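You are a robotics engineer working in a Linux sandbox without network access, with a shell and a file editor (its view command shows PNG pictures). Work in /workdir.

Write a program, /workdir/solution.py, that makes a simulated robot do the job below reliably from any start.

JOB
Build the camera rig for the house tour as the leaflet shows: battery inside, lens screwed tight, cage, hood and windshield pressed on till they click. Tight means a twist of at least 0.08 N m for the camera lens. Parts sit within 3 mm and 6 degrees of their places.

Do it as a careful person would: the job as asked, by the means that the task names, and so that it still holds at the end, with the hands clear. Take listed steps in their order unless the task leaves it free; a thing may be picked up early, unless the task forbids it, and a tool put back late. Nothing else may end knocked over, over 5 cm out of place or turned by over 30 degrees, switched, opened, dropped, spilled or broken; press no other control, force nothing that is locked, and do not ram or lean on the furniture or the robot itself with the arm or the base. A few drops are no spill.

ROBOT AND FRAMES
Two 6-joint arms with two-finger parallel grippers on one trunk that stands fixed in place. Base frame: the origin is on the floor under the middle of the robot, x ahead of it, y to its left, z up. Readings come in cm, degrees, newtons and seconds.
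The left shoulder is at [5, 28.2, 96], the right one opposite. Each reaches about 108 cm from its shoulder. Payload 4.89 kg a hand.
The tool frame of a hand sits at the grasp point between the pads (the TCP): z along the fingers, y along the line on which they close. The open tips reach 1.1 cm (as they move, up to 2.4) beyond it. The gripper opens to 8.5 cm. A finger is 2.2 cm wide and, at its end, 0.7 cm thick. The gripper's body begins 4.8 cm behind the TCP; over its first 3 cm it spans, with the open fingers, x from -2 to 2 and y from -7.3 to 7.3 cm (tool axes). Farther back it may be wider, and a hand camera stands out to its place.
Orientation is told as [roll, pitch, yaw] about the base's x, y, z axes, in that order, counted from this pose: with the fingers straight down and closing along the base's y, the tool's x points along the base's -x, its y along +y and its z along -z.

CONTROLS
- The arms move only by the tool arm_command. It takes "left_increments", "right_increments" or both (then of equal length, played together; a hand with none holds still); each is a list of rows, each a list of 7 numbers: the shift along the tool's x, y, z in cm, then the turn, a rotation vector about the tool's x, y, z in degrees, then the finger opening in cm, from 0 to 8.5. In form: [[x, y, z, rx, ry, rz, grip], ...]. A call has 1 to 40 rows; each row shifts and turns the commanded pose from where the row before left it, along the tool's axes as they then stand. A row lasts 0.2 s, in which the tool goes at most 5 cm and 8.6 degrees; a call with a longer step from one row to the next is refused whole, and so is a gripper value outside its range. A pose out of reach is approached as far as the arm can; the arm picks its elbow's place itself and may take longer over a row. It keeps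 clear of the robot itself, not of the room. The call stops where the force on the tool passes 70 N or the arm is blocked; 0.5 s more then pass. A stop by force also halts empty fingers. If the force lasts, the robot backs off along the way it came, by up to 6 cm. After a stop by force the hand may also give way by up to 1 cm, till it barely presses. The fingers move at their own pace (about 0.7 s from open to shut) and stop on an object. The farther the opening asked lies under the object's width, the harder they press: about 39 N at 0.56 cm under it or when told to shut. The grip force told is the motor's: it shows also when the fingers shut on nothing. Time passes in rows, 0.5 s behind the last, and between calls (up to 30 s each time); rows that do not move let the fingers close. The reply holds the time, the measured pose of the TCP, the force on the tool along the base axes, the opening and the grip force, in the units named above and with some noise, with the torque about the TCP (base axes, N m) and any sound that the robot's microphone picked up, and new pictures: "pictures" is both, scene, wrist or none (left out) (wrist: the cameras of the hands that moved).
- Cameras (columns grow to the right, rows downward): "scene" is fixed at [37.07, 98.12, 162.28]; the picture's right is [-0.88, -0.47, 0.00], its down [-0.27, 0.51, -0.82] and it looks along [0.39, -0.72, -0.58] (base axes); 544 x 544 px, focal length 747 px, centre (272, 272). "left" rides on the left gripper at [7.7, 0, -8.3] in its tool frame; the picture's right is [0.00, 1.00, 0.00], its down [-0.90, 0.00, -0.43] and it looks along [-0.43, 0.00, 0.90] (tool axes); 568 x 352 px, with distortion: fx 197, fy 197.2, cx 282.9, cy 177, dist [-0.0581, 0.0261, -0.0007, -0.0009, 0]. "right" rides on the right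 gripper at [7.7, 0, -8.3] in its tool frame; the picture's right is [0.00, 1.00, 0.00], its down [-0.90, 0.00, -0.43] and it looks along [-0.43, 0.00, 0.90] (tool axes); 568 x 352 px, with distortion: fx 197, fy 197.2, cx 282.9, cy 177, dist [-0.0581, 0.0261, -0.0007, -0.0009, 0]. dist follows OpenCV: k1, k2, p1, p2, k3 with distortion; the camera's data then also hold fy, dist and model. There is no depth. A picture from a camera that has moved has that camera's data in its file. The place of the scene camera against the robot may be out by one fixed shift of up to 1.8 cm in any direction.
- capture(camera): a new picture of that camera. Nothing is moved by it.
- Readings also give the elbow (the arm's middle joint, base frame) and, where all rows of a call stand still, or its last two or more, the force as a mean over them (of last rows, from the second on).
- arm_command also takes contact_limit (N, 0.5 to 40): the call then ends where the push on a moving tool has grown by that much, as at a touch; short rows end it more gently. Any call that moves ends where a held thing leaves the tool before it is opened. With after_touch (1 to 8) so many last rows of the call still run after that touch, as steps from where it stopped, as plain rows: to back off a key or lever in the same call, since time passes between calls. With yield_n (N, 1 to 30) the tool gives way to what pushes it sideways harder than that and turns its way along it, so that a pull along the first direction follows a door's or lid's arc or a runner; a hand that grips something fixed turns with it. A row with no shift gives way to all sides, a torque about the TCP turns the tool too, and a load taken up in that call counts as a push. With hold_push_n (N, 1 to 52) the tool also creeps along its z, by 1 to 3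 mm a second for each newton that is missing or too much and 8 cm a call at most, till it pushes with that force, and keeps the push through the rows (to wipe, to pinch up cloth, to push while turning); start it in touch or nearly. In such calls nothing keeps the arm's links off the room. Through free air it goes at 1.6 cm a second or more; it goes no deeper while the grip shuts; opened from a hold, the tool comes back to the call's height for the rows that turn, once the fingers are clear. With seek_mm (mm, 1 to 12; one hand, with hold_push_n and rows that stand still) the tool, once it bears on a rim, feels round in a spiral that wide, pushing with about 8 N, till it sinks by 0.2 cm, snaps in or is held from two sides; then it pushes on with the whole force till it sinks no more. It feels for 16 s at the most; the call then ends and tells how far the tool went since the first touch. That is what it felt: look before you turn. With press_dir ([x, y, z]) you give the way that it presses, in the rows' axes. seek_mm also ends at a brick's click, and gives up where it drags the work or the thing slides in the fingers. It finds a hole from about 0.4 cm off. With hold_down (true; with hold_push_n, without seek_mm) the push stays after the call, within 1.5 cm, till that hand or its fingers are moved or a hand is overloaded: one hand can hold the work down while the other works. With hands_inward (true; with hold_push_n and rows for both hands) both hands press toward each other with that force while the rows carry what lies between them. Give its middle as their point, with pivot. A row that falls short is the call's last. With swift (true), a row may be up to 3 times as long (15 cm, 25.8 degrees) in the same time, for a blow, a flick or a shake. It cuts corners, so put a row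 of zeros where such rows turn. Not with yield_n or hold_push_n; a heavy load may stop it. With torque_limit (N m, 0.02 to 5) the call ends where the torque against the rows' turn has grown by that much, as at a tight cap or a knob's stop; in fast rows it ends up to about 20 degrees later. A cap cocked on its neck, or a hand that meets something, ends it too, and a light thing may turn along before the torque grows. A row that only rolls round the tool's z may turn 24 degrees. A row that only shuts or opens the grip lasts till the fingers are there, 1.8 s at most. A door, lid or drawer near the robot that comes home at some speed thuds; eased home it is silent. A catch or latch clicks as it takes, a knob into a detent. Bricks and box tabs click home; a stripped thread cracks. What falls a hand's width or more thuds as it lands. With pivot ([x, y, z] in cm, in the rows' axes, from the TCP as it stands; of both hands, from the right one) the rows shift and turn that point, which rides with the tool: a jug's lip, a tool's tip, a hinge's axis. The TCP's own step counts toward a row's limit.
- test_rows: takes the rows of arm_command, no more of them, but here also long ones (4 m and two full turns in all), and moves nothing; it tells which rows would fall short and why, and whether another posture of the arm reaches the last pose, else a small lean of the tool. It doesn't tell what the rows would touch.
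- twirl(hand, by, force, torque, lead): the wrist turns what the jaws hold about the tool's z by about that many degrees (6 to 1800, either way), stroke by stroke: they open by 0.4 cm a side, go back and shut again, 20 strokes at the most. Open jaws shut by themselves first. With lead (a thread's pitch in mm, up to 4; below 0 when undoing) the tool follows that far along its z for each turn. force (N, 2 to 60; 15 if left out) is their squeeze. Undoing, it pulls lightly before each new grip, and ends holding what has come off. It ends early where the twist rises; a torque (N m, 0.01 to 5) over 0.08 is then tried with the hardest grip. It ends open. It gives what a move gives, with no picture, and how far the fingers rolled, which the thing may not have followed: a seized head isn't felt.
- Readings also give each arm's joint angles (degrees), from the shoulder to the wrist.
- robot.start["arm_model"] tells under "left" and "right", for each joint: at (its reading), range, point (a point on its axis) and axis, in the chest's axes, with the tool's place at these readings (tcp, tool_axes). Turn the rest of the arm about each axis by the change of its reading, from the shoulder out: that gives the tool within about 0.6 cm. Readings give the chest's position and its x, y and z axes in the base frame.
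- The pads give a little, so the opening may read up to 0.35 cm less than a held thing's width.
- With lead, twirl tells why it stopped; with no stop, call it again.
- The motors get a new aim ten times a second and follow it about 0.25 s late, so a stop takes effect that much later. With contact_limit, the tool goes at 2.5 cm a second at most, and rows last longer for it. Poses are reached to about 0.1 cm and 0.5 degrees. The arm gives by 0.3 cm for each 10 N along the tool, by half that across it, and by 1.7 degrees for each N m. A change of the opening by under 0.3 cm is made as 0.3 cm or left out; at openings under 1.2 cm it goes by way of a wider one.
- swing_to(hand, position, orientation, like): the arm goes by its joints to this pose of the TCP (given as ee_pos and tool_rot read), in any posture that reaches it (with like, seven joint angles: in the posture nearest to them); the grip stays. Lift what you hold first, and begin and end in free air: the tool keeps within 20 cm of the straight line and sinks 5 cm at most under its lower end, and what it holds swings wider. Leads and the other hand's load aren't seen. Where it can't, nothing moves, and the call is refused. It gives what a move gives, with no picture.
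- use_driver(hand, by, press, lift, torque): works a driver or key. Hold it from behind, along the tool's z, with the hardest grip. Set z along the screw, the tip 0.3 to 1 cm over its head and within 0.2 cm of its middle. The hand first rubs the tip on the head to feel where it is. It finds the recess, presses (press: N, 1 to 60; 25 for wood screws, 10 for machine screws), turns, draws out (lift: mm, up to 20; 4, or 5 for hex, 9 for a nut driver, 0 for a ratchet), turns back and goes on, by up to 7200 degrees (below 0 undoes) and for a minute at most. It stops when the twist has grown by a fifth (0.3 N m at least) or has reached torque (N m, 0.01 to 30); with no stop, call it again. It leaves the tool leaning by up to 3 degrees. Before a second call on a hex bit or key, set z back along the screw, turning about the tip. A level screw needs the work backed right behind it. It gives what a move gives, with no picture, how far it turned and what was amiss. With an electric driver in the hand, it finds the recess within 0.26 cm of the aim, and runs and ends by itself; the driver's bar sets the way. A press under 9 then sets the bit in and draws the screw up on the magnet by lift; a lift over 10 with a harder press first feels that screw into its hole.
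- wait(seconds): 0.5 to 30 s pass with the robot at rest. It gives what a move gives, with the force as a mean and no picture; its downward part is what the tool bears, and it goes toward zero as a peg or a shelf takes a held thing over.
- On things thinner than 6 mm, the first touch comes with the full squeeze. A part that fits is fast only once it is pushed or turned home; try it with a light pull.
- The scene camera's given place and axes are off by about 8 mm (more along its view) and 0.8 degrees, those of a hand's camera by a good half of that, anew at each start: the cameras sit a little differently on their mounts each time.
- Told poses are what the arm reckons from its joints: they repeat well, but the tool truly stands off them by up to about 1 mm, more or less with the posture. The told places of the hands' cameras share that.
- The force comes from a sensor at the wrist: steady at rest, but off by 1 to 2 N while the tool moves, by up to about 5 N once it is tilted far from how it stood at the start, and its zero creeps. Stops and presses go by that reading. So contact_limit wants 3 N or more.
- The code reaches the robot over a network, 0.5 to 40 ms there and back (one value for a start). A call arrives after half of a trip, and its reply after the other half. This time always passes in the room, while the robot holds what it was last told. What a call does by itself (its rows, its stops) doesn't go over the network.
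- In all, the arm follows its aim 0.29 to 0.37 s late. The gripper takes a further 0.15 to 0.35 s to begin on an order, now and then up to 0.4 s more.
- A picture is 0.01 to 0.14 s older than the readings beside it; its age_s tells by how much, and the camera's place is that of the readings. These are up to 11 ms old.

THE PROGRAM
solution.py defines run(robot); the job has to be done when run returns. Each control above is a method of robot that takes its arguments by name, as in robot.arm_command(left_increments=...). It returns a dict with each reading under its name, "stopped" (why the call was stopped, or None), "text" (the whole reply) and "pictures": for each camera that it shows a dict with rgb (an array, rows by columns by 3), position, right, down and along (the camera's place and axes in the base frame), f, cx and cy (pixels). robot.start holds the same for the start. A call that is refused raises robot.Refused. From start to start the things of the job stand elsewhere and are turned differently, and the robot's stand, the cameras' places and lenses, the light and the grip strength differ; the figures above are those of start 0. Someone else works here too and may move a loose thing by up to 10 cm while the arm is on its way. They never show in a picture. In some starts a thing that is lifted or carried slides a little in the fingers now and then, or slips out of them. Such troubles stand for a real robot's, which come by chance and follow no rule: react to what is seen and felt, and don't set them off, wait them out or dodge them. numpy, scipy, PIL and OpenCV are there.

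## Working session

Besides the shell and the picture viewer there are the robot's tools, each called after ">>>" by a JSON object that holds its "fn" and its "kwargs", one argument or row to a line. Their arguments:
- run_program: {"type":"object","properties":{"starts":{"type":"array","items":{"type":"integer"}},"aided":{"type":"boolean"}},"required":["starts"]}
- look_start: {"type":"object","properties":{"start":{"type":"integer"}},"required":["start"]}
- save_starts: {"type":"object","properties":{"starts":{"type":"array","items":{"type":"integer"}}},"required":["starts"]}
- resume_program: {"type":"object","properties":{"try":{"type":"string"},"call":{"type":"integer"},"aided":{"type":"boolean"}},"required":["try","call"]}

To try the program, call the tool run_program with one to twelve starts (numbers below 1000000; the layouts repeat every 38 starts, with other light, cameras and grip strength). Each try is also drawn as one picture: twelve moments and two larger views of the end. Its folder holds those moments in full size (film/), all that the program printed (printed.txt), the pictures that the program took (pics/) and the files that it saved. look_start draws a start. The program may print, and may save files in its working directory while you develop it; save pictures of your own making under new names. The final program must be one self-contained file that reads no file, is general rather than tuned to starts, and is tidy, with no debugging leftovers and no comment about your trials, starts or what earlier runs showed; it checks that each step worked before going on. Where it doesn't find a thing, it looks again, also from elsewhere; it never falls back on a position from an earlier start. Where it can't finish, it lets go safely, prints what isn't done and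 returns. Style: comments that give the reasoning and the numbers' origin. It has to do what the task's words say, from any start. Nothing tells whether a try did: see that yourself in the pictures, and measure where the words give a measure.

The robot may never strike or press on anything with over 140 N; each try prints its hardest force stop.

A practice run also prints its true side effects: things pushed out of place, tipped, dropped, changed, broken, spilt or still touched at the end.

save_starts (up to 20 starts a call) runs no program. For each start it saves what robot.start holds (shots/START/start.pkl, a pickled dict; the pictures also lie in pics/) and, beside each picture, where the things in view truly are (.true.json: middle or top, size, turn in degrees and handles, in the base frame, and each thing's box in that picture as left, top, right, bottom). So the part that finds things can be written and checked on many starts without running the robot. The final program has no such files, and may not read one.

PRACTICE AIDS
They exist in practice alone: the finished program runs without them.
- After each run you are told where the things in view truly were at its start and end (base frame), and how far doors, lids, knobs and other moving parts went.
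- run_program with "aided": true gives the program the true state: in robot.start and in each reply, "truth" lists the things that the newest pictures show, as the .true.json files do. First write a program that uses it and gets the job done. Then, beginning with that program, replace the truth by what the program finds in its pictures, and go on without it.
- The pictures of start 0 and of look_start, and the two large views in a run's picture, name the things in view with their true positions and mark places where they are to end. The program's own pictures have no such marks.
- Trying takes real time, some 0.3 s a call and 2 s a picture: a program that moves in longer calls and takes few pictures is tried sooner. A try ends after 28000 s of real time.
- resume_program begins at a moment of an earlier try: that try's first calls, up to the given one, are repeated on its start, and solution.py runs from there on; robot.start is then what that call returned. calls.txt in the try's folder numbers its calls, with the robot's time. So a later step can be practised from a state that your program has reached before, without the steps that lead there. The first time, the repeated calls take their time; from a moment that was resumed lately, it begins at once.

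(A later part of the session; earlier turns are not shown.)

```bash
cd /workdir && cat src/m_job.py
```

```text
# ----------------------------------------------------------------------------------------------
# The job
# ----------------------------------------------------------------------------------------------

# The sockets have 0.6 mm of play to each side, about as much as sight and arm err. If a part
# lands on the rim, these offsets are tried in turn.
NUDGES = [(0, 0)] * 2 + [(radius * np.cos(a), radius * np.sin(a))
                         for radius, start in ((0.09, 0), (0.16, 30), (0.22, 0))
                         for a in np.radians(start + np.array([0, 180, 60, 240, 120, 300]))]


class Job(Planner):
    @property
    def snaps(self):
        return sum(hand.snaps for hand in self.hands)

    # Picking up and putting down

    def pick(self, hand, part, grip, T):
        """Returns empty-handed if a close look calls for another plan."""
        self.park(self.other(hand))
        hand.jaws(grip.opening)
        self.travel(hand, T @ shift(z=-BACK))
        before = part.pose
        self.confirm(part, self.look(hand))
        goal = part.like(part.pose, before) @ inv(before) @ T
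        distance, angle = gap(goal, T)
        if distance > 0.5 or angle > 4:
            return
        lift = (part.rim + 1) * (part.pose[:3, :3] @ part.way) if part.lodged else HOVER * Z
        self.close_on(hand, part, goal, grip.width, part.squeeze)
        hand.take(part)
        if hand.line(pose(lift) @ hand.aim, 0.7, contact_limit=15):
            self.let_go(hand)
            raise Trouble(f"the {part.name} is caught on something")

    def close_on(self, hand, part, T, width, squeeze=0.0):
        opening = hand.opening
        hand.settle(T @ shift(z=1.5 - BACK))
        hand.line(T @ shift(z=-0.6), 0.5, contact_limit=6)
        hand.line(T, 0.2, contact_limit=6)
        if gap(hand.T, T)[0] < 0.3:
            hand.jaws(squeeze)
            # The pads give by up to 0.35 cm; the filter is thinner than that.
            if squeeze or max(width - 0.45, 0.12) < hand.width < width + 0.25:
                return
        self.withdraw(hand, opening)
        raise Trouble(f"the fingers did not close on the {part.name} as they should")

    def withdraw(self, hand, opening):
        hand.jaws(min(opening, 8.5))
        hand.line(hand.aim @ shift(z=-BACK), 1.0, contact_limit=8)

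    def let_go(self, hand):
        part, hand.load = hand.load, None
        self.withdraw(hand, hand.width + (2.2 if part.squeeze else 1.4))       # foam springs back

    def put_down(self, hand, part, T):
        """Returns with the part still in hand if it has slid too far for this place."""
        self.park(self.other(hand))
        self.travel(hand, shift(z=HOVER) @ T @ hand.grasp)
        view = self.look(hand)
        self.check_for_moves(view)
        self.measure_load(hand, [view])
        if not self.has_room(hand, shift(z=0.1) @ T @ hand.grasp):
            return
        hand.settle(shift(z=0.7) @ T @ hand.grasp)
        hand.line(shift(z=-0.4) @ T @ hand.grasp, 0.12, contact_limit=3.5)
        if part.pose[2, 3] > T[2, 3] + 0.4:
            hand.line(shift(z=HOVER) @ hand.aim)
            raise Trouble(f"something is in the way of setting the {part.name} down")
        self.let_go(hand)
        part.pose = T
        part.views = [self.look(hand)]

    def has_room(self, hand, T):
        return hand.room(T[None], hand_bulk(hand.width), self.clutter(hand.load))[0] > 0

    # Mounting

    def measure(self, hand):
        """Both cameras' view of the held part and of the rig that it is to go on."""
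        part = hand.load
        views = [self.look(h) for h in self.hands]
        self.follow_rig(views)
        support = self.measure_load(hand, views, self.rig_freedoms(part.host))
        if support[part] < 0.4 or support[part.host] < 0.4:
            raise Trouble(f"the {part.name} and the {part.host.name} are not seen as they should be")

    def mount(self, hand, part, T):
        """Returns with the part still in hand if it has slid too far to go on."""
        helper, seat = self.other(hand), inv(part.host.pose) @ T

        def over_seat(height, nudge=(0, 0)):
            aside = frame((0, 0, 0), part.way, X)[:3, :2] @ nudge
            return part.host.pose @ seat @ pose(height * part.way + aside) @ hand.grasp

        self.park(helper)
        self.travel(hand, over_seat(part.rim + HOVER))
        try:
            if part in (self.lens, self.hood):
                helper.jaws(7.0)
                self.travel(helper, self.camera.pose @ HOLD @ shift(z=-BACK))
                self.measure(hand)
                self.close_on(helper, self.camera, self.camera.pose @ HOLD, 5.6)
            else:
                helper.jaws(8.5)
                self.travel(helper, self.viewpoint(helper, part, T))
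                self.measure(hand)
            self.insert(hand, part, over_seat)
        finally:
            try:
                if hand.load and (part.on or self.back_out(hand, part.rim + HOVER)):
                    self.let_go(hand)
            finally:
                if helper.opening == 0:
                    self.withdraw(helper, 7.0)
        if not hand.load:
            views = [self.look(h) for h in self.hands]
            self.follow_rig(views)
            self.check_seat(part, views)
            if not part.on:
                raise Trouble(f"the {part.name} does not sit as it should")

    def back_out(self, hand, height):
        """Draws the held part back to this height over its seat; tells if it sticks."""
        part = hand.load
        way = part.home[:3, :3] @ part.way
        return hand.line(pose(max(height - part.height, 0) * way) @ hand.aim, 0.3, contact_limit=12)

    def insert(self, hand, part, over_seat):
        """Feels the held part into its socket and fastens it."""
        # The rig rocks under about 10 N on an end of the cage; foam slides in the fingers at 6 N.
        feel = 4 if part.squeeze else 10 if part in (self.battery, self.cage, self.camera) else 7
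        # Squeezed foam only goes over the microphone's tip, and slides on when it is let go.
        deep_enough = part.rim - 0.12 if part.squeeze else 0.5
        height = part.rim + 0.4
        for nudge in NUDGES:
            if part is self.lens and not twirlable(hand.grasp):
                return
            if not self.has_room(hand, over_seat(max(deep_enough - 0.25, 0.25))):
                return
            hand.settle(over_seat(height))
            self.measure(hand)
            hand.settle(over_seat(height, nudge))
            snaps = self.snaps
            hand.line(over_seat(deep_enough - (0.4 if part.squeeze else 1), nudge), 0.13, contact_limit=feel)
            if part.height < deep_enough:
                if part is self.lens:
                    self.screw(hand)
                elif part.squeeze:
                    part.on = True
                else:
                    part.fast = not part.push or self.snaps > snaps or self.push(hand, part)
                    part.on = part.fast or part is self.cage        # the hood would fall off
                if part.on:
                    return
            # A part that is well in only eases off, to be centred anew.
            height = part.height + 0.3 if part.height < part.rim - 0.6 else part.rim + 0.4
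            self.back_out(hand, height)
        raise Trouble(f"the {part.name} does not go on")

    def push(self, hand, part, slack=0.8):
        """Pushes ever harder till the part clicks; slowly, so as to overshoot by 3 N at most."""
        snaps, way = self.snaps, part.home[:3, :3] @ part.way
        goal = pose(-(slack + part.push / 10) * way) @ hand.aim
        for force in part.push * np.array([1, 1.3, 1.65]):
            hand.line(goal, 0.06, contact_limit=force)
            if self.snaps > snaps:
                return True
        return False

    def screw(self, hand):
        """Turns the lens till it is tight, once a light pull has shown that its thread has caught."""
        start = hand.aim
        hand.rows(start @ turn(Z, np.linspace(0, CATCH, 10)[1:]), hold_push_n=5)
        if not hand.line(hand.aim @ shift(z=-0.7), 0.08, contact_limit=4):
            return hand.settle(start @ shift(z=-0.7))
        self.lens.on = True
        hand.rows(np.array([hand.aim] * 4), hold_push_n=4)
        for _ in range(6):      # the thread is three turns of 1 mm; 0.08 N m are asked for
            hand.twirl(by=360, force=20, torque=0.15, lead=1)
            self.lens.fast = "torque asked for" in hand.text
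            if self.lens.fast:
                return
        raise Trouble("the lens does not get tight")

    def press(self, part):
        """Presses the cage (in its tray) or the windshield home with the shut fingertips."""
        top = 3.4 if part is self.cage else part.shape.high[2]
        leans = turn(np.array([X, X, X, Y, Y]), [0, 15, -15, 15, -15])
        tips = leans[:, None] @ turn(Z, [0, 90, 180, 270]) @ pose(fingertip(0) * Z, FINGERS_DOWN)
        over = (part.pose @ shift(z=top + 3) @ tips).reshape(-1, 4, 4)
        costs = [np.where(hand.room(over, hand_bulk(0), self.clutter()) > 1.5, over[:, 2, 2], np.inf)
                 + hand.strain(hand.kin.inverse(over)) + gap(hand.T, over)[1] / 2000
                 + gap(hand.T, over)[0] / 100 for hand in self.hands]
        side, best = np.unravel_index(np.argmin(costs), np.shape(costs))
        hand, before = self.hands[side], part.pose
        self.park(self.other(hand))
        self.travel(hand, over[best])
        self.follow_rig([self.look(hand)])
        hand.jaws(0)
        over = part.pose @ inv(before) @ over[best]
        hand.settle(shift(z=-2.4) @ over)
        part.fast = self.push(hand, part, 1.0 + part.height)
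        hand.line(over, 0.5)
        if not part.fast:
            raise Trouble(f"the {part.name} does not click")

    # The whole

    def advance(self, part):
        """One move toward having the part in its place."""
        if part.pose is None:
            raise Trouble(f"the {part.name} is not found")
        if part.on:
            if part is self.lens:
                raise Trouble("the lens is on but not tight")
            return self.press(part)
        goal = self.rig_place() if part is self.tripod else part.host.pose @ part.seat
        if part is self.tripod and part not in self.loads and np.allclose(goal, part.pose):
            part.on = part.fast = True
            return
        hand, grip, T, end, final = self.plan(part, goal)
        if hand.load is not part:
            self.pick(hand, part, grip, T)
        elif final and part.host:
            self.mount(hand, part, end)
        else:
            self.put_down(hand, part, end)
            part.on = part.fast = final and not hand.load

    def undone(self):
        return [part for part in self.parts if not part.fast]

    def clear(self, hand):
        """Lays down whatever the hand still holds, and takes the hand away."""
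        if hand.load:
            self.put_down(hand, hand.load, self.rest_for(hand))
        self.park(hand)


def run(robot):
    job, troubles, informed = Job(robot), 0, False
    for _ in range(100):        # a part takes two moves, and two more for each change of grasp
        try:
            if not informed:
                job.take_stock()
                informed = True
            if job.undone():
                job.advance(job.undone()[0])
            if not job.undone():
                job.inspect()
                if not job.undone():
                    break
                raise Trouble(f"the {job.undone()[0].name} does not sit as it should")
        except (Trouble, robot.Refused) as why:
            troubles, informed = troubles + 1, False
            if troubles > 4:
                print(f"Giving up, since {why}.")
                break
            print(f"Looking again, since {why}.")
    for hand in job.hands:
        try:
            job.clear(hand)
        except (Trouble, robot.Refused) as why:
            print(f"The {hand.side} hand stays where it is, since {why}.")
    print("Not done: " + ", ".join(part.name for part in job.undone()) if job.undone() else "Done.")
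```

>>> {"fn": "run_program", "kwargs": {
  "starts": [20,10]
}}

```text
start 20: the program ran to its end; ended at 1010 s after 411 calls; force stops 0; side effects: none; picture: runs/031_start20/film.png
truly, at the start (base frame, cm): tripod grip middle [73.6, -1.4, 79.0], turned 4.0 degrees; battery pack middle [66.5, 22.9, 77.1], turned 16.0 degrees; video camera middle [88.2, 22.5, 76.6], turned 80.0 degrees; video light middle [90.2, -21.1, 78.0], turned 129.0 degrees; light filter middle [70.1, -31.3, 77.4], turned -99.0 degrees; microphone middle [74.5, -18.2, 78.8], turned 49.0 degrees; camera cage middle [92.1, 40.5, 77.4], turned -154.0 degrees; camera lens middle [77.0, -13.5, 76.3], turned 5.0 degrees; lens hood middle [65.6, -17.5, 75.5], turned -7.0 degrees; foam windshield middle [95.1, -18.3, 76.9], turned -91.0 degrees; parts board middle [82.7, 31.9, 75.0], turned -90.0 degrees; parts board middle [78.3, -25.0, 75.2], turned -99.0 degrees
truly, at the end (base frame, cm): tripod grip middle [79.7, 1.3, 79.0], turned -89.0 degrees; video camera middle [77.4, 1.3, 89.0], turned -89.0 degrees; video light middle [90.2, -21.1, 78.0], turned 129.0 degrees; light filter middle [70.1, -31.3, 77.4], turned -99.0 degrees; microphone middle [74.5, -18.2, 78.8], turned 49.0 degrees; camera cage middle [77.6, 1.3, 85.4], turned -89.0 degrees; camera lens middle [74.5, 1.2, 89.6], turned 91.0 degrees; lens hood middle [72.6, 1.2, 89.6], turned -89.0 degrees; foam windshield middle [95.1, -18.3, 76.9], turned -91.0 degrees
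Looking again, since the battery has slipped out of the left hand.
Looking again, since the hood does not sit as it should.
Looking again, since the hood does not click.
Looking again, since the hood does not click.
Giving up, since the hood does not click.
Not done: hood, light, filter, microphone, windshield
calls 411 781s cpu 170s

start 10: the program ran to its end; ended at 841 s after 345 calls; force stops 0; side effects: none; picture: runs/031_start10/film.png
truly, at the start (base frame, cm): tripod grip middle [73.4, -2.3, 79.0], turned -168.0 degrees; battery pack middle [94.2, 19.7, 77.9], turned 63.0 degrees; video camera middle [71.7, 28.7, 76.6], turned -48.0 degrees; video light middle [92.3, -20.8, 78.0], turned 109.0 degrees; light filter middle [73.9, -38.0, 77.4], turned -90.0 degrees; microphone middle [91.4, -40.5, 78.8], turned -173.0 degrees; camera cage middle [86.8, 32.6, 77.4], turned -127.0 degrees; camera lens middle [66.3, -24.2, 75.5], turned -2.0 degrees; lens hood middle [79.4, -26.6, 75.8], turned -18.0 degrees; foam windshield middle [92.3, -28.8, 77.6], turned 45.0 degrees; parts board middle [81.0, -30.5, 75.2], turned -90.0 degrees
truly, at the end (base frame, cm): tripod grip middle [79.2, 0.1, 79.0], turned -89.0 degrees; video camera middle [76.9, 0.0, 89.0], turned -88.0 degrees; video light middle [77.0, -6.9, 89.4], turned -89.0 degrees; light filter middle [76.0, -7.0, 91.4], turned 91.0 degrees; microphone middle [76.9, 6.7, 90.3], turned -169.0 degrees; camera cage middle [77.1, 0.0, 85.4], turned -88.0 degrees; camera lens middle [74.0, 0.0, 89.6], turned 92.0 degrees; lens hood middle [72.1, -0.1, 89.6], turned -88.0 degrees; foam windshield middle [76.9, 6.7, 93.3], turned 58.0 degrees
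Done.
calls 345 660s cpu 146s
```

```bash
cd /workdir && cat src/a_base.py src/b_shape.py src/c_bulk.py
```

```text
import functools
import itertools
import re

import cv2
import numpy as np
from scipy import ndimage
from scipy.spatial import ConvexHull
from scipy.spatial.transform import Rotation

# ----------------------------------------------------------------------------------------------
# Poses: 4 x 4 matrices or stacks of them, lengths in cm, angles in degrees
# ----------------------------------------------------------------------------------------------

X, Y, Z = np.eye(3)
FINGERS_DOWN = np.diag([-1.0, 1.0, -1.0])       # the tool's axes at roll = pitch = yaw = 0


def unit(v):
    v = np.asarray(v, float)
    return v / np.maximum(np.linalg.norm(v, axis=-1, keepdims=True), 1e-12)


def pose(place=(0, 0, 0), axes=np.eye(3)):
    """One pose, or a stack of them where places or axes are stacked."""
    T = np.zeros(np.broadcast_shapes(np.shape(place)[:-1], np.shape(axes)[:-2]) + (4, 4))
    T[..., :3, :3], T[..., :3, 3], T[..., 3, 3] = axes, place, 1
    return T


def shift(x=0.0, y=0.0, z=0.0):
    return pose((x, y, z))


def turn(axis, degrees=1.0):
    """A turn about the axis; an axis that is not a unit vector scales the angle."""
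    vector = np.asarray(axis, float) * np.asarray(degrees, float)[..., None]
    axes = Rotation.from_rotvec(vector.reshape(-1, 3), degrees=True).as_matrix()
    return pose(axes=axes.reshape(*vector.shape, 3))


def inv(T):
    axes = np.swapaxes(T[..., :3, :3], -1, -2)
    return pose(-(axes @ T[..., :3, 3:])[..., 0], axes)


def apply(T, points):
    """Points (n, 3) moved by one pose, or by each of a stack of poses."""
    points = np.asarray(points, float)
    if T.ndim == 2:
        return points @ T[:3, :3].T + T[:3, 3]
    return points @ np.swapaxes(T[..., :3, :3], -1, -2) + T[..., None, :3, 3]


def turn_vector(T):
    return Rotation.from_matrix(T[..., :3, :3]).as_rotvec(degrees=True)


def angle_between(a, b):
    return np.degrees(np.arccos(np.clip((unit(a) * unit(b)).sum(-1), -1, 1)))


def angle_about(axis, a, b):
    """The signed angle from a to b, seen along the unit axis."""
    flat = (a * b).sum(-1) - (a * axis).sum(-1) * (b * axis).sum(-1)
    return np.degrees(np.arctan2((np.cross(a, b) * axis).sum(-1), flat))


def align(a, b):
    """The shortest turn that takes direction a to direction b."""
    return turn(unit(np.cross(a, b)), angle_between(a, b))


def frame(place, z, x):
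    """The pose at place with this z axis, and its x axis as near to x as can be."""
    z = unit(z)
    y = unit(np.cross(z, x))
    return pose(place, np.stack(np.broadcast_arrays(np.cross(y, z), y, z), -1))


def squared(T):
    """Rid of the rounding errors that pile up in long chains of products."""
    return frame(T[:3, 3], T[:3, 2], T[:3, 0])


def blend(A, B, shares):
    between = pose(A[:3, 3] + np.multiply.outer(shares, B[:3, 3] - A[:3, 3]), A[:3, :3])
    return between @ turn(turn_vector(inv(A) @ B), shares)


def gap(A, B):
    """The distance and the angle between two poses."""
    D = inv(A) @ B
    cosine = (D[..., 0, 0] + D[..., 1, 1] + D[..., 2, 2] - 1) / 2
    return np.linalg.norm(D[..., :3, 3], axis=-1), np.degrees(np.arccos(np.clip(cosine, -1, 1)))


def wrap(degrees):
    return (degrees + 180) % 360 - 180


# ----------------------------------------------------------------------------------------------
# Solids: what a thing should look like from a given eye point
# ----------------------------------------------------------------------------------------------

(BLACK, GREY, PALE, METAL, RED, BLUE, GLASS, GREEN, ORANGE, YELLOW, PANEL, PAPER, BOARD, TABLE,
 ROOM) = range(15)              # paints; ROOM stands for all that lies round the table


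def spread_on_sphere(count):
    """Unit vectors on a Fibonacci spiral."""
    z, a = 1 - (2 * np.arange(count) + 1) / count, 2.399963 * np.arange(count)
    return np.c_[np.sqrt(1 - z * z) * np.cos(a), np.sqrt(1 - z * z) * np.sin(a), z]


DIRECTIONS = spread_on_sphere(150)      # about 17 degrees apart


class Block:
    """A convex solid, given by its corners."""

    def __init__(self, corners, paint):
        self.corners, self.paint = np.array(corners, float), paint
        hull = ConvexHull(self.corners)
        self.planes = np.unique(hull.equations.round(7), axis=0)
        on = np.abs(self.corners @ self.planes[:, :3].T + self.planes[:, 3]) < 1e-5
        self.edges = [(self.corners[i], self.corners[j])
                      for i, j in itertools.combinations(hull.vertices, 2)
                      if (on[i] & on[j]).sum() >= 2]


class Turned:
    """A solid turned about an axis along z; its profile is a list of (radius, z)."""

    def __init__(self, profile, paint, centre=(0, 0)):
        self.profile, self.paint, self.centre = np.array(profile, float), paint, centre


def span(size):
    return (-size / 2, size / 2) if np.isscalar(size) else size


def box(x, y, z, paint):
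    """Each extent is a (from, to) pair, or a size about zero."""
    return Block(list(itertools.product(span(x), span(y), span(z))), paint)


def walls(outer, inner, z, paint, centre=(0, 0)):
    """The four walls of a rectangular socket; outer and inner are sizes along x and y."""
    (a, b), (c, d), (x, y) = np.array(outer) / 2, np.array(inner) / 2, centre
    return [box(np.add(x, xs), np.add(y, ys), z, paint) for xs, ys in (
        ((-a, a), (d, b)), ((-a, a), (-b, -d)), ((c, a), (-d, d)), ((-a, -c), (-d, d)))]


class Shape:
    """A union of solids that can be hit by rays and tells where its edges are seen."""

    SPACING = 0.237     # between the points on an edge: 2 to 4 pixels at the usual distances

    def __init__(self, solids):
        self.blocks = [s for s in solids if isinstance(s, Block)]
        self.turned = [s for s in solids if isinstance(s, Turned)]
        most = max([len(b.planes) for b in self.blocks], default=1)
        self.planes = np.array([np.resize(b.planes, (most, 4)) for b in self.blocks])
        self.planes = self.planes.reshape(-1, most, 4)
        self.cones = np.array([[*s.centre, *a, *(b - a)] for s in self.turned
                               for a, b in zip(s.profile, s.profile[1:])]).reshape(-1, 6)
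        self.paints = np.array([b.paint for b in self.blocks]
                               + [s.paint for s in self.turned for _ in s.profile[1:]])
        points, tangents = [], []
        for a, b in (edge for block in self.blocks for edge in block.edges):
            share = self.shares(np.linalg.norm(b - a))
            points.append(a + share[:, None] * (b - a))
            tangents.append(np.tile(unit(b - a), (len(share), 1)))
        for s in self.turned:
            for radius, z in np.unique(s.profile[s.profile[:, 0] > 0], axis=0):
                a = 2 * np.pi * self.shares(2 * np.pi * radius)
                points.append(np.c_[radius * np.cos(a), radius * np.sin(a), 0 * a] + [*s.centre, z])
                tangents.append(np.c_[-np.sin(a), np.cos(a), 0 * a])
        self.points, self.tangents = np.vstack(points), np.vstack(tangents)
        self.sides = np.array([[cx, cy, r + s * dr, z + s * dz, dr, dz]
                               for cx, cy, r, z, dr, dz in self.cones if abs(dz) > 0.05
                               for s in self.shares(np.hypot(dr, dz))]).reshape(-1, 6)
        self.hull = self.points[ConvexHull(self.points).vertices]
        self.low, self.high = self.points.min(0), self.points.max(0)
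        self.middle = (self.low + self.high) / 2
        self.radius = np.linalg.norm(self.points - self.middle, axis=1).max() + 0.1

    def shares(self, length):
        count = int(length / self.SPACING) + 1
        return (np.arange(count) + 0.5) / count

    def cast(self, eye, rays):
        """For unit rays from the eye: distance to the first surface, its normal, its paint."""
        depth, normal = np.full(len(rays), np.inf), np.zeros((len(rays), 3))
        paint = np.full(len(rays), -1)
        toward = self.middle - eye
        near = np.flatnonzero(toward @ toward - (rays @ toward) ** 2 < self.radius ** 2)
        rays, each = rays[near], np.arange(len(near))
        if len(near) and self.blocks:
            slope = (rays @ self.planes[..., :3].reshape(-1, 3).T + 1e-12).reshape(
                len(rays), *self.planes.shape[:2])
            t = -(self.planes[..., :3] @ eye + self.planes[..., 3]) / slope
            entering = np.where(slope < 0, t, -np.inf)
            first = entering.max(2)
            first[(first > np.where(slope > 0, t, np.inf).min(2)) | (first < 0)] = np.inf
            which = first.argmin(1)
            depth[near], paint[near] = first[each, which], self.paints[which]
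            normal[near] = self.planes[which, entering[each, which].argmax(1), :3]
        if len(near) and len(self.cones):
            cx, cy, r, z, dr, dz = self.cones.T
            climb = rays[:, 2:] + 1e-9
            u, v = rays[:, :1] / climb, rays[:, 1:2] / climb
            ax, ay = eye[0] - cx + u * (z - eye[2]), eye[1] - cy + v * (z - eye[2])
            a = (u * u + v * v) * dz * dz - dr * dr + 1e-12
            b = (ax * u + ay * v) * dz - r * dr
            with np.errstate(invalid="ignore"):
                root = np.sqrt(b * b - a * (ax * ax + ay * ay - r * r))
            s = np.stack([(-b - root) / a, (-b + root) / a])
            t = (z + s * dz - eye[2]) / climb
            t = np.where((s >= 0) & (s <= 1) & (t > 0), t, np.inf).min(0)
            which = t.argmin(1)
            won = t[each, which] < depth[near]
            t, which, near = t[each, which][won], which[won], near[won]
            outward = unit(eye[:2] + t[:, None] * rays[won, :2] - self.cones[which, :2])
            n = unit(np.c_[outward * dz[which, None], -dr[which]])
            normal[near] = -n * np.sign((n * rays[won]).sum(1, keepdims=True))
            depth[near], paint[near] = t, self.paints[len(self.blocks) + which]
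        paint[np.isinf(depth)] = -1
        return depth, normal, paint

    def contours(self, eye):
        """Points and tangents where the turned solids curve out of sight."""
        cx, cy, r, z, dr, dz = self.sides.T
        ex, ey = eye[0] - cx, eye[1] - cy
        with np.errstate(invalid="ignore"):
            half = np.arccos((r + (eye[2] - z) * dr / dz) / (np.hypot(ex, ey) + 1e-9))
        a = np.arctan2(ey, ex) + np.stack([half, -half])
        points = np.stack([cx + r * np.cos(a), cy + r * np.sin(a), z + 0 * a], -1)
        tangents = unit(np.stack([dr * np.cos(a), dr * np.sin(a), dz + 0 * a], -1))
        return points.reshape(-1, 3), tangents.reshape(-1, 3)

    def outline(self, eye, step=1):
        """The edge points that the eye sees, the direction across each edge, and the paints
        (-1: whatever lies behind) and normals on its two sides.

        A ray just to either side of a point tells whether something hides it, and whether it
        is an edge at all or only a seam between two solids."""
        points, tangents = (np.vstack(pair) for pair in
                            zip((self.points, self.tangents), self.contours(eye)))
        index = np.flatnonzero(~np.isnan(points[:, 0]))[::step]
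        points, tangents = points[index], tangents[index]
        distance = np.linalg.norm(points - eye, axis=1)
        across = np.cross(tangents, unit(points - eye))
        end_on = np.linalg.norm(across, axis=1) < 0.3
        across = unit(across)
        rays = unit(np.vstack([points - 0.003 * across, points + 0.003 * across]) - eye)
        depth, normal, paint = (np.reshape(v, (2, len(points), *v.shape[1:]))
                                for v in self.cast(eye, rays))
        depth = np.minimum(depth - distance, 9.0)
        real = ((paint[0] != paint[1]) | (np.abs(depth[0] - depth[1]) > 0.3)
                | ((normal[0] * normal[1]).sum(1) < 0.75))
        seen = real & ~end_on & (np.abs(depth.min(0)) < 0.3) & (depth.max(0) > -0.08)
        return points[seen], across[seen], paint[:, seen], normal[:, seen]


    def faces(self):
        """As seen from each of the DIRECTIONS: evenly spread points on the visible surface, their
        paints, and the area of the silhouette. The first few points are evenly spread too."""
        spots = 2 * ((np.arange(1500)[:, None] * [0.7548777, 0.5698403]) % 1) - 1   # R2 sequence
        points, paints, areas = [], [], []
        for F in frame(self.middle, DIRECTIONS, X):
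            reach = np.abs(apply(inv(F), self.points)[:, :2]).max(0)
            eye = apply(F, 10 * self.radius * Z)
            rays = unit(apply(F, np.c_[spots * reach * 1.1, np.zeros(len(spots))]) - eye)
            depth, _, paint = self.cast(eye, rays)
            hits = np.resize(np.flatnonzero(paint >= 0), 400)
            points.append(eye + depth[hits, None] * rays[hits])
            paints.append(paint[hits])
            areas.append(np.mean(paint >= 0) * 4.84 * reach.prod())
        return np.array(points, np.float32), np.array(paints), np.array(areas)


# ----------------------------------------------------------------------------------------------
# Clearances
# ----------------------------------------------------------------------------------------------

class Bulk:
    """Boxes with rounded corners that enclose something; poses may be stacked, (..., n, 4, 4)."""

    def __init__(self, poses, halves, radii):
        self.poses, self.halves, self.radii = poses, halves, radii

    def __add__(self, other):
        lead = np.broadcast_shapes(self.poses.shape[:-3], other.poses.shape[:-3])
        poses = [np.broadcast_to(b.poses, lead + b.poses.shape[-3:]) for b in (self, other)]
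        return Bulk(np.concatenate(poses, -3), np.vstack([self.halves, other.halves]),
                    np.r_[self.radii, other.radii])

    def at(self, T):
        return Bulk(T[..., None, :, :] @ self.poses, self.halves, self.radii)

    def grown(self, margin):
        return Bulk(self.poses, self.halves, self.radii + margin)

    def reach(self, direction):
        """How far it extends in a unit direction."""
        extents = (np.abs(direction @ self.poses[..., :3, :3]) * self.halves).sum(-1)
        return (self.poses[..., :3, 3] @ direction + extents + self.radii).max(-1)

    def clearance(self, others, enough=2.0):
        """For each stacked pose the gap to the others: never too large, below 0 on overlap."""
        mine, theirs = self.poses.reshape(-1, len(self.radii), 4, 4), others.poses.reshape(-1, 4, 4)
        least = np.full(len(mine), float(enough))
        axes, places = theirs[:, :3, :3], theirs[:, :3, 3]
        centres = mine[..., :3, 3] @ np.swapaxes(axes, 0, 1).reshape(3, -1)
        centres = centres.reshape(*mine.shape[:2], len(axes), 3)
        centres -= np.einsum("kij,ki->kj", axes, places)
        outside = np.linalg.norm(np.maximum(np.abs(centres) - others.halves, 0), axis=-1)
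        reach = np.linalg.norm(self.halves, axis=1) + self.radii
        m, i, k = np.nonzero(outside - reach[:, None] - others.radii < enough)
        # Each near pair in the other box's frame. The gap along any line is a lower bound; it is
        # exact along a face's normal, across two edges, or between the nearest points.
        R, t = np.swapaxes(axes[k], 1, 2) @ mine[m, i, :3, :3], centres[m, i, k]
        a, b, point = self.halves[i], others.halves[k], t
        for _ in range(3):
            on_other = np.clip(point, -b, b)
            local = np.clip(np.einsum("pij,pi->pj", R, on_other - t), -a, a)
            point = t + np.einsum("pij,pj->pi", R, local)
        own = np.swapaxes(R, 1, 2)
        lines = unit(np.concatenate([np.broadcast_to(np.eye(3), R.shape), own,
                                     (point - np.clip(point, -b, b))[:, None]]
                                    + [np.cross(own, e) for e in np.eye(3)], 1))
        gaps = (np.abs(lines @ t[..., None]) - np.abs(lines) @ b[..., None]
                - np.abs(lines @ R) @ a[..., None])[..., 0]
        gaps[np.linalg.norm(lines, axis=-1) < 0.5] = -np.inf
        np.minimum.at(least, m, gaps.max(1, initial=-np.inf) - self.radii[i] - others.radii[k])
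        return least

    def cast(self, eye, rays):
        """For unit rays from the eye: the distance to the first box that does not hold the eye."""
        depth = np.full(len(rays), np.inf)
        for T, half, radius in zip(self.poses.reshape(-1, 4, 4), self.halves, self.radii):
            toward, half = T[:3, 3] - eye, half + radius
            near = np.flatnonzero(toward @ toward - (rays @ toward) ** 2 < half @ half)
            slope = rays[near] @ T[:3, :3] + 1e-12
            middle, reach = toward @ T[:3, :3] / slope, half / np.abs(slope)
            first = (middle - reach).max(1)
            hit = (first < (middle + reach).min(1)) & (first > 0)
            depth[near[hit]] = np.minimum(depth[near[hit]], first[hit])
        return depth


NOTHING = Bulk(np.zeros((0, 4, 4)), np.zeros((0, 3)), np.zeros(0))


def crate(x, y, z, radius=0.0):
    """A box along the axes; each extent is a (from, to) pair, or a size about zero."""
    ends = np.array([span(x), span(y), span(z)], float)
    return Bulk(pose(ends.mean(1))[None], np.abs(ends @ [-0.5, 0.5])[None], np.array([radius]))


def bar(a, b, radius, width=0.0):
    """A rod from a to b, widened across itself toward x."""
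    a, b = np.array(a, float), np.array(b, float)
    across = X if abs(unit(b - a)[0]) < 0.99 else Y
    return crate(width, 0, (0, np.linalg.norm(b - a)), radius).at(frame(a, b - a, across))


def drum(radius, z):
    """An eight-sided prism round a cylinder along z."""
    side = crate(2 * radius, 0.83 * radius, z)
    return sum((side.at(turn(Z, a)) for a in (45, 90, 135)), side)
```

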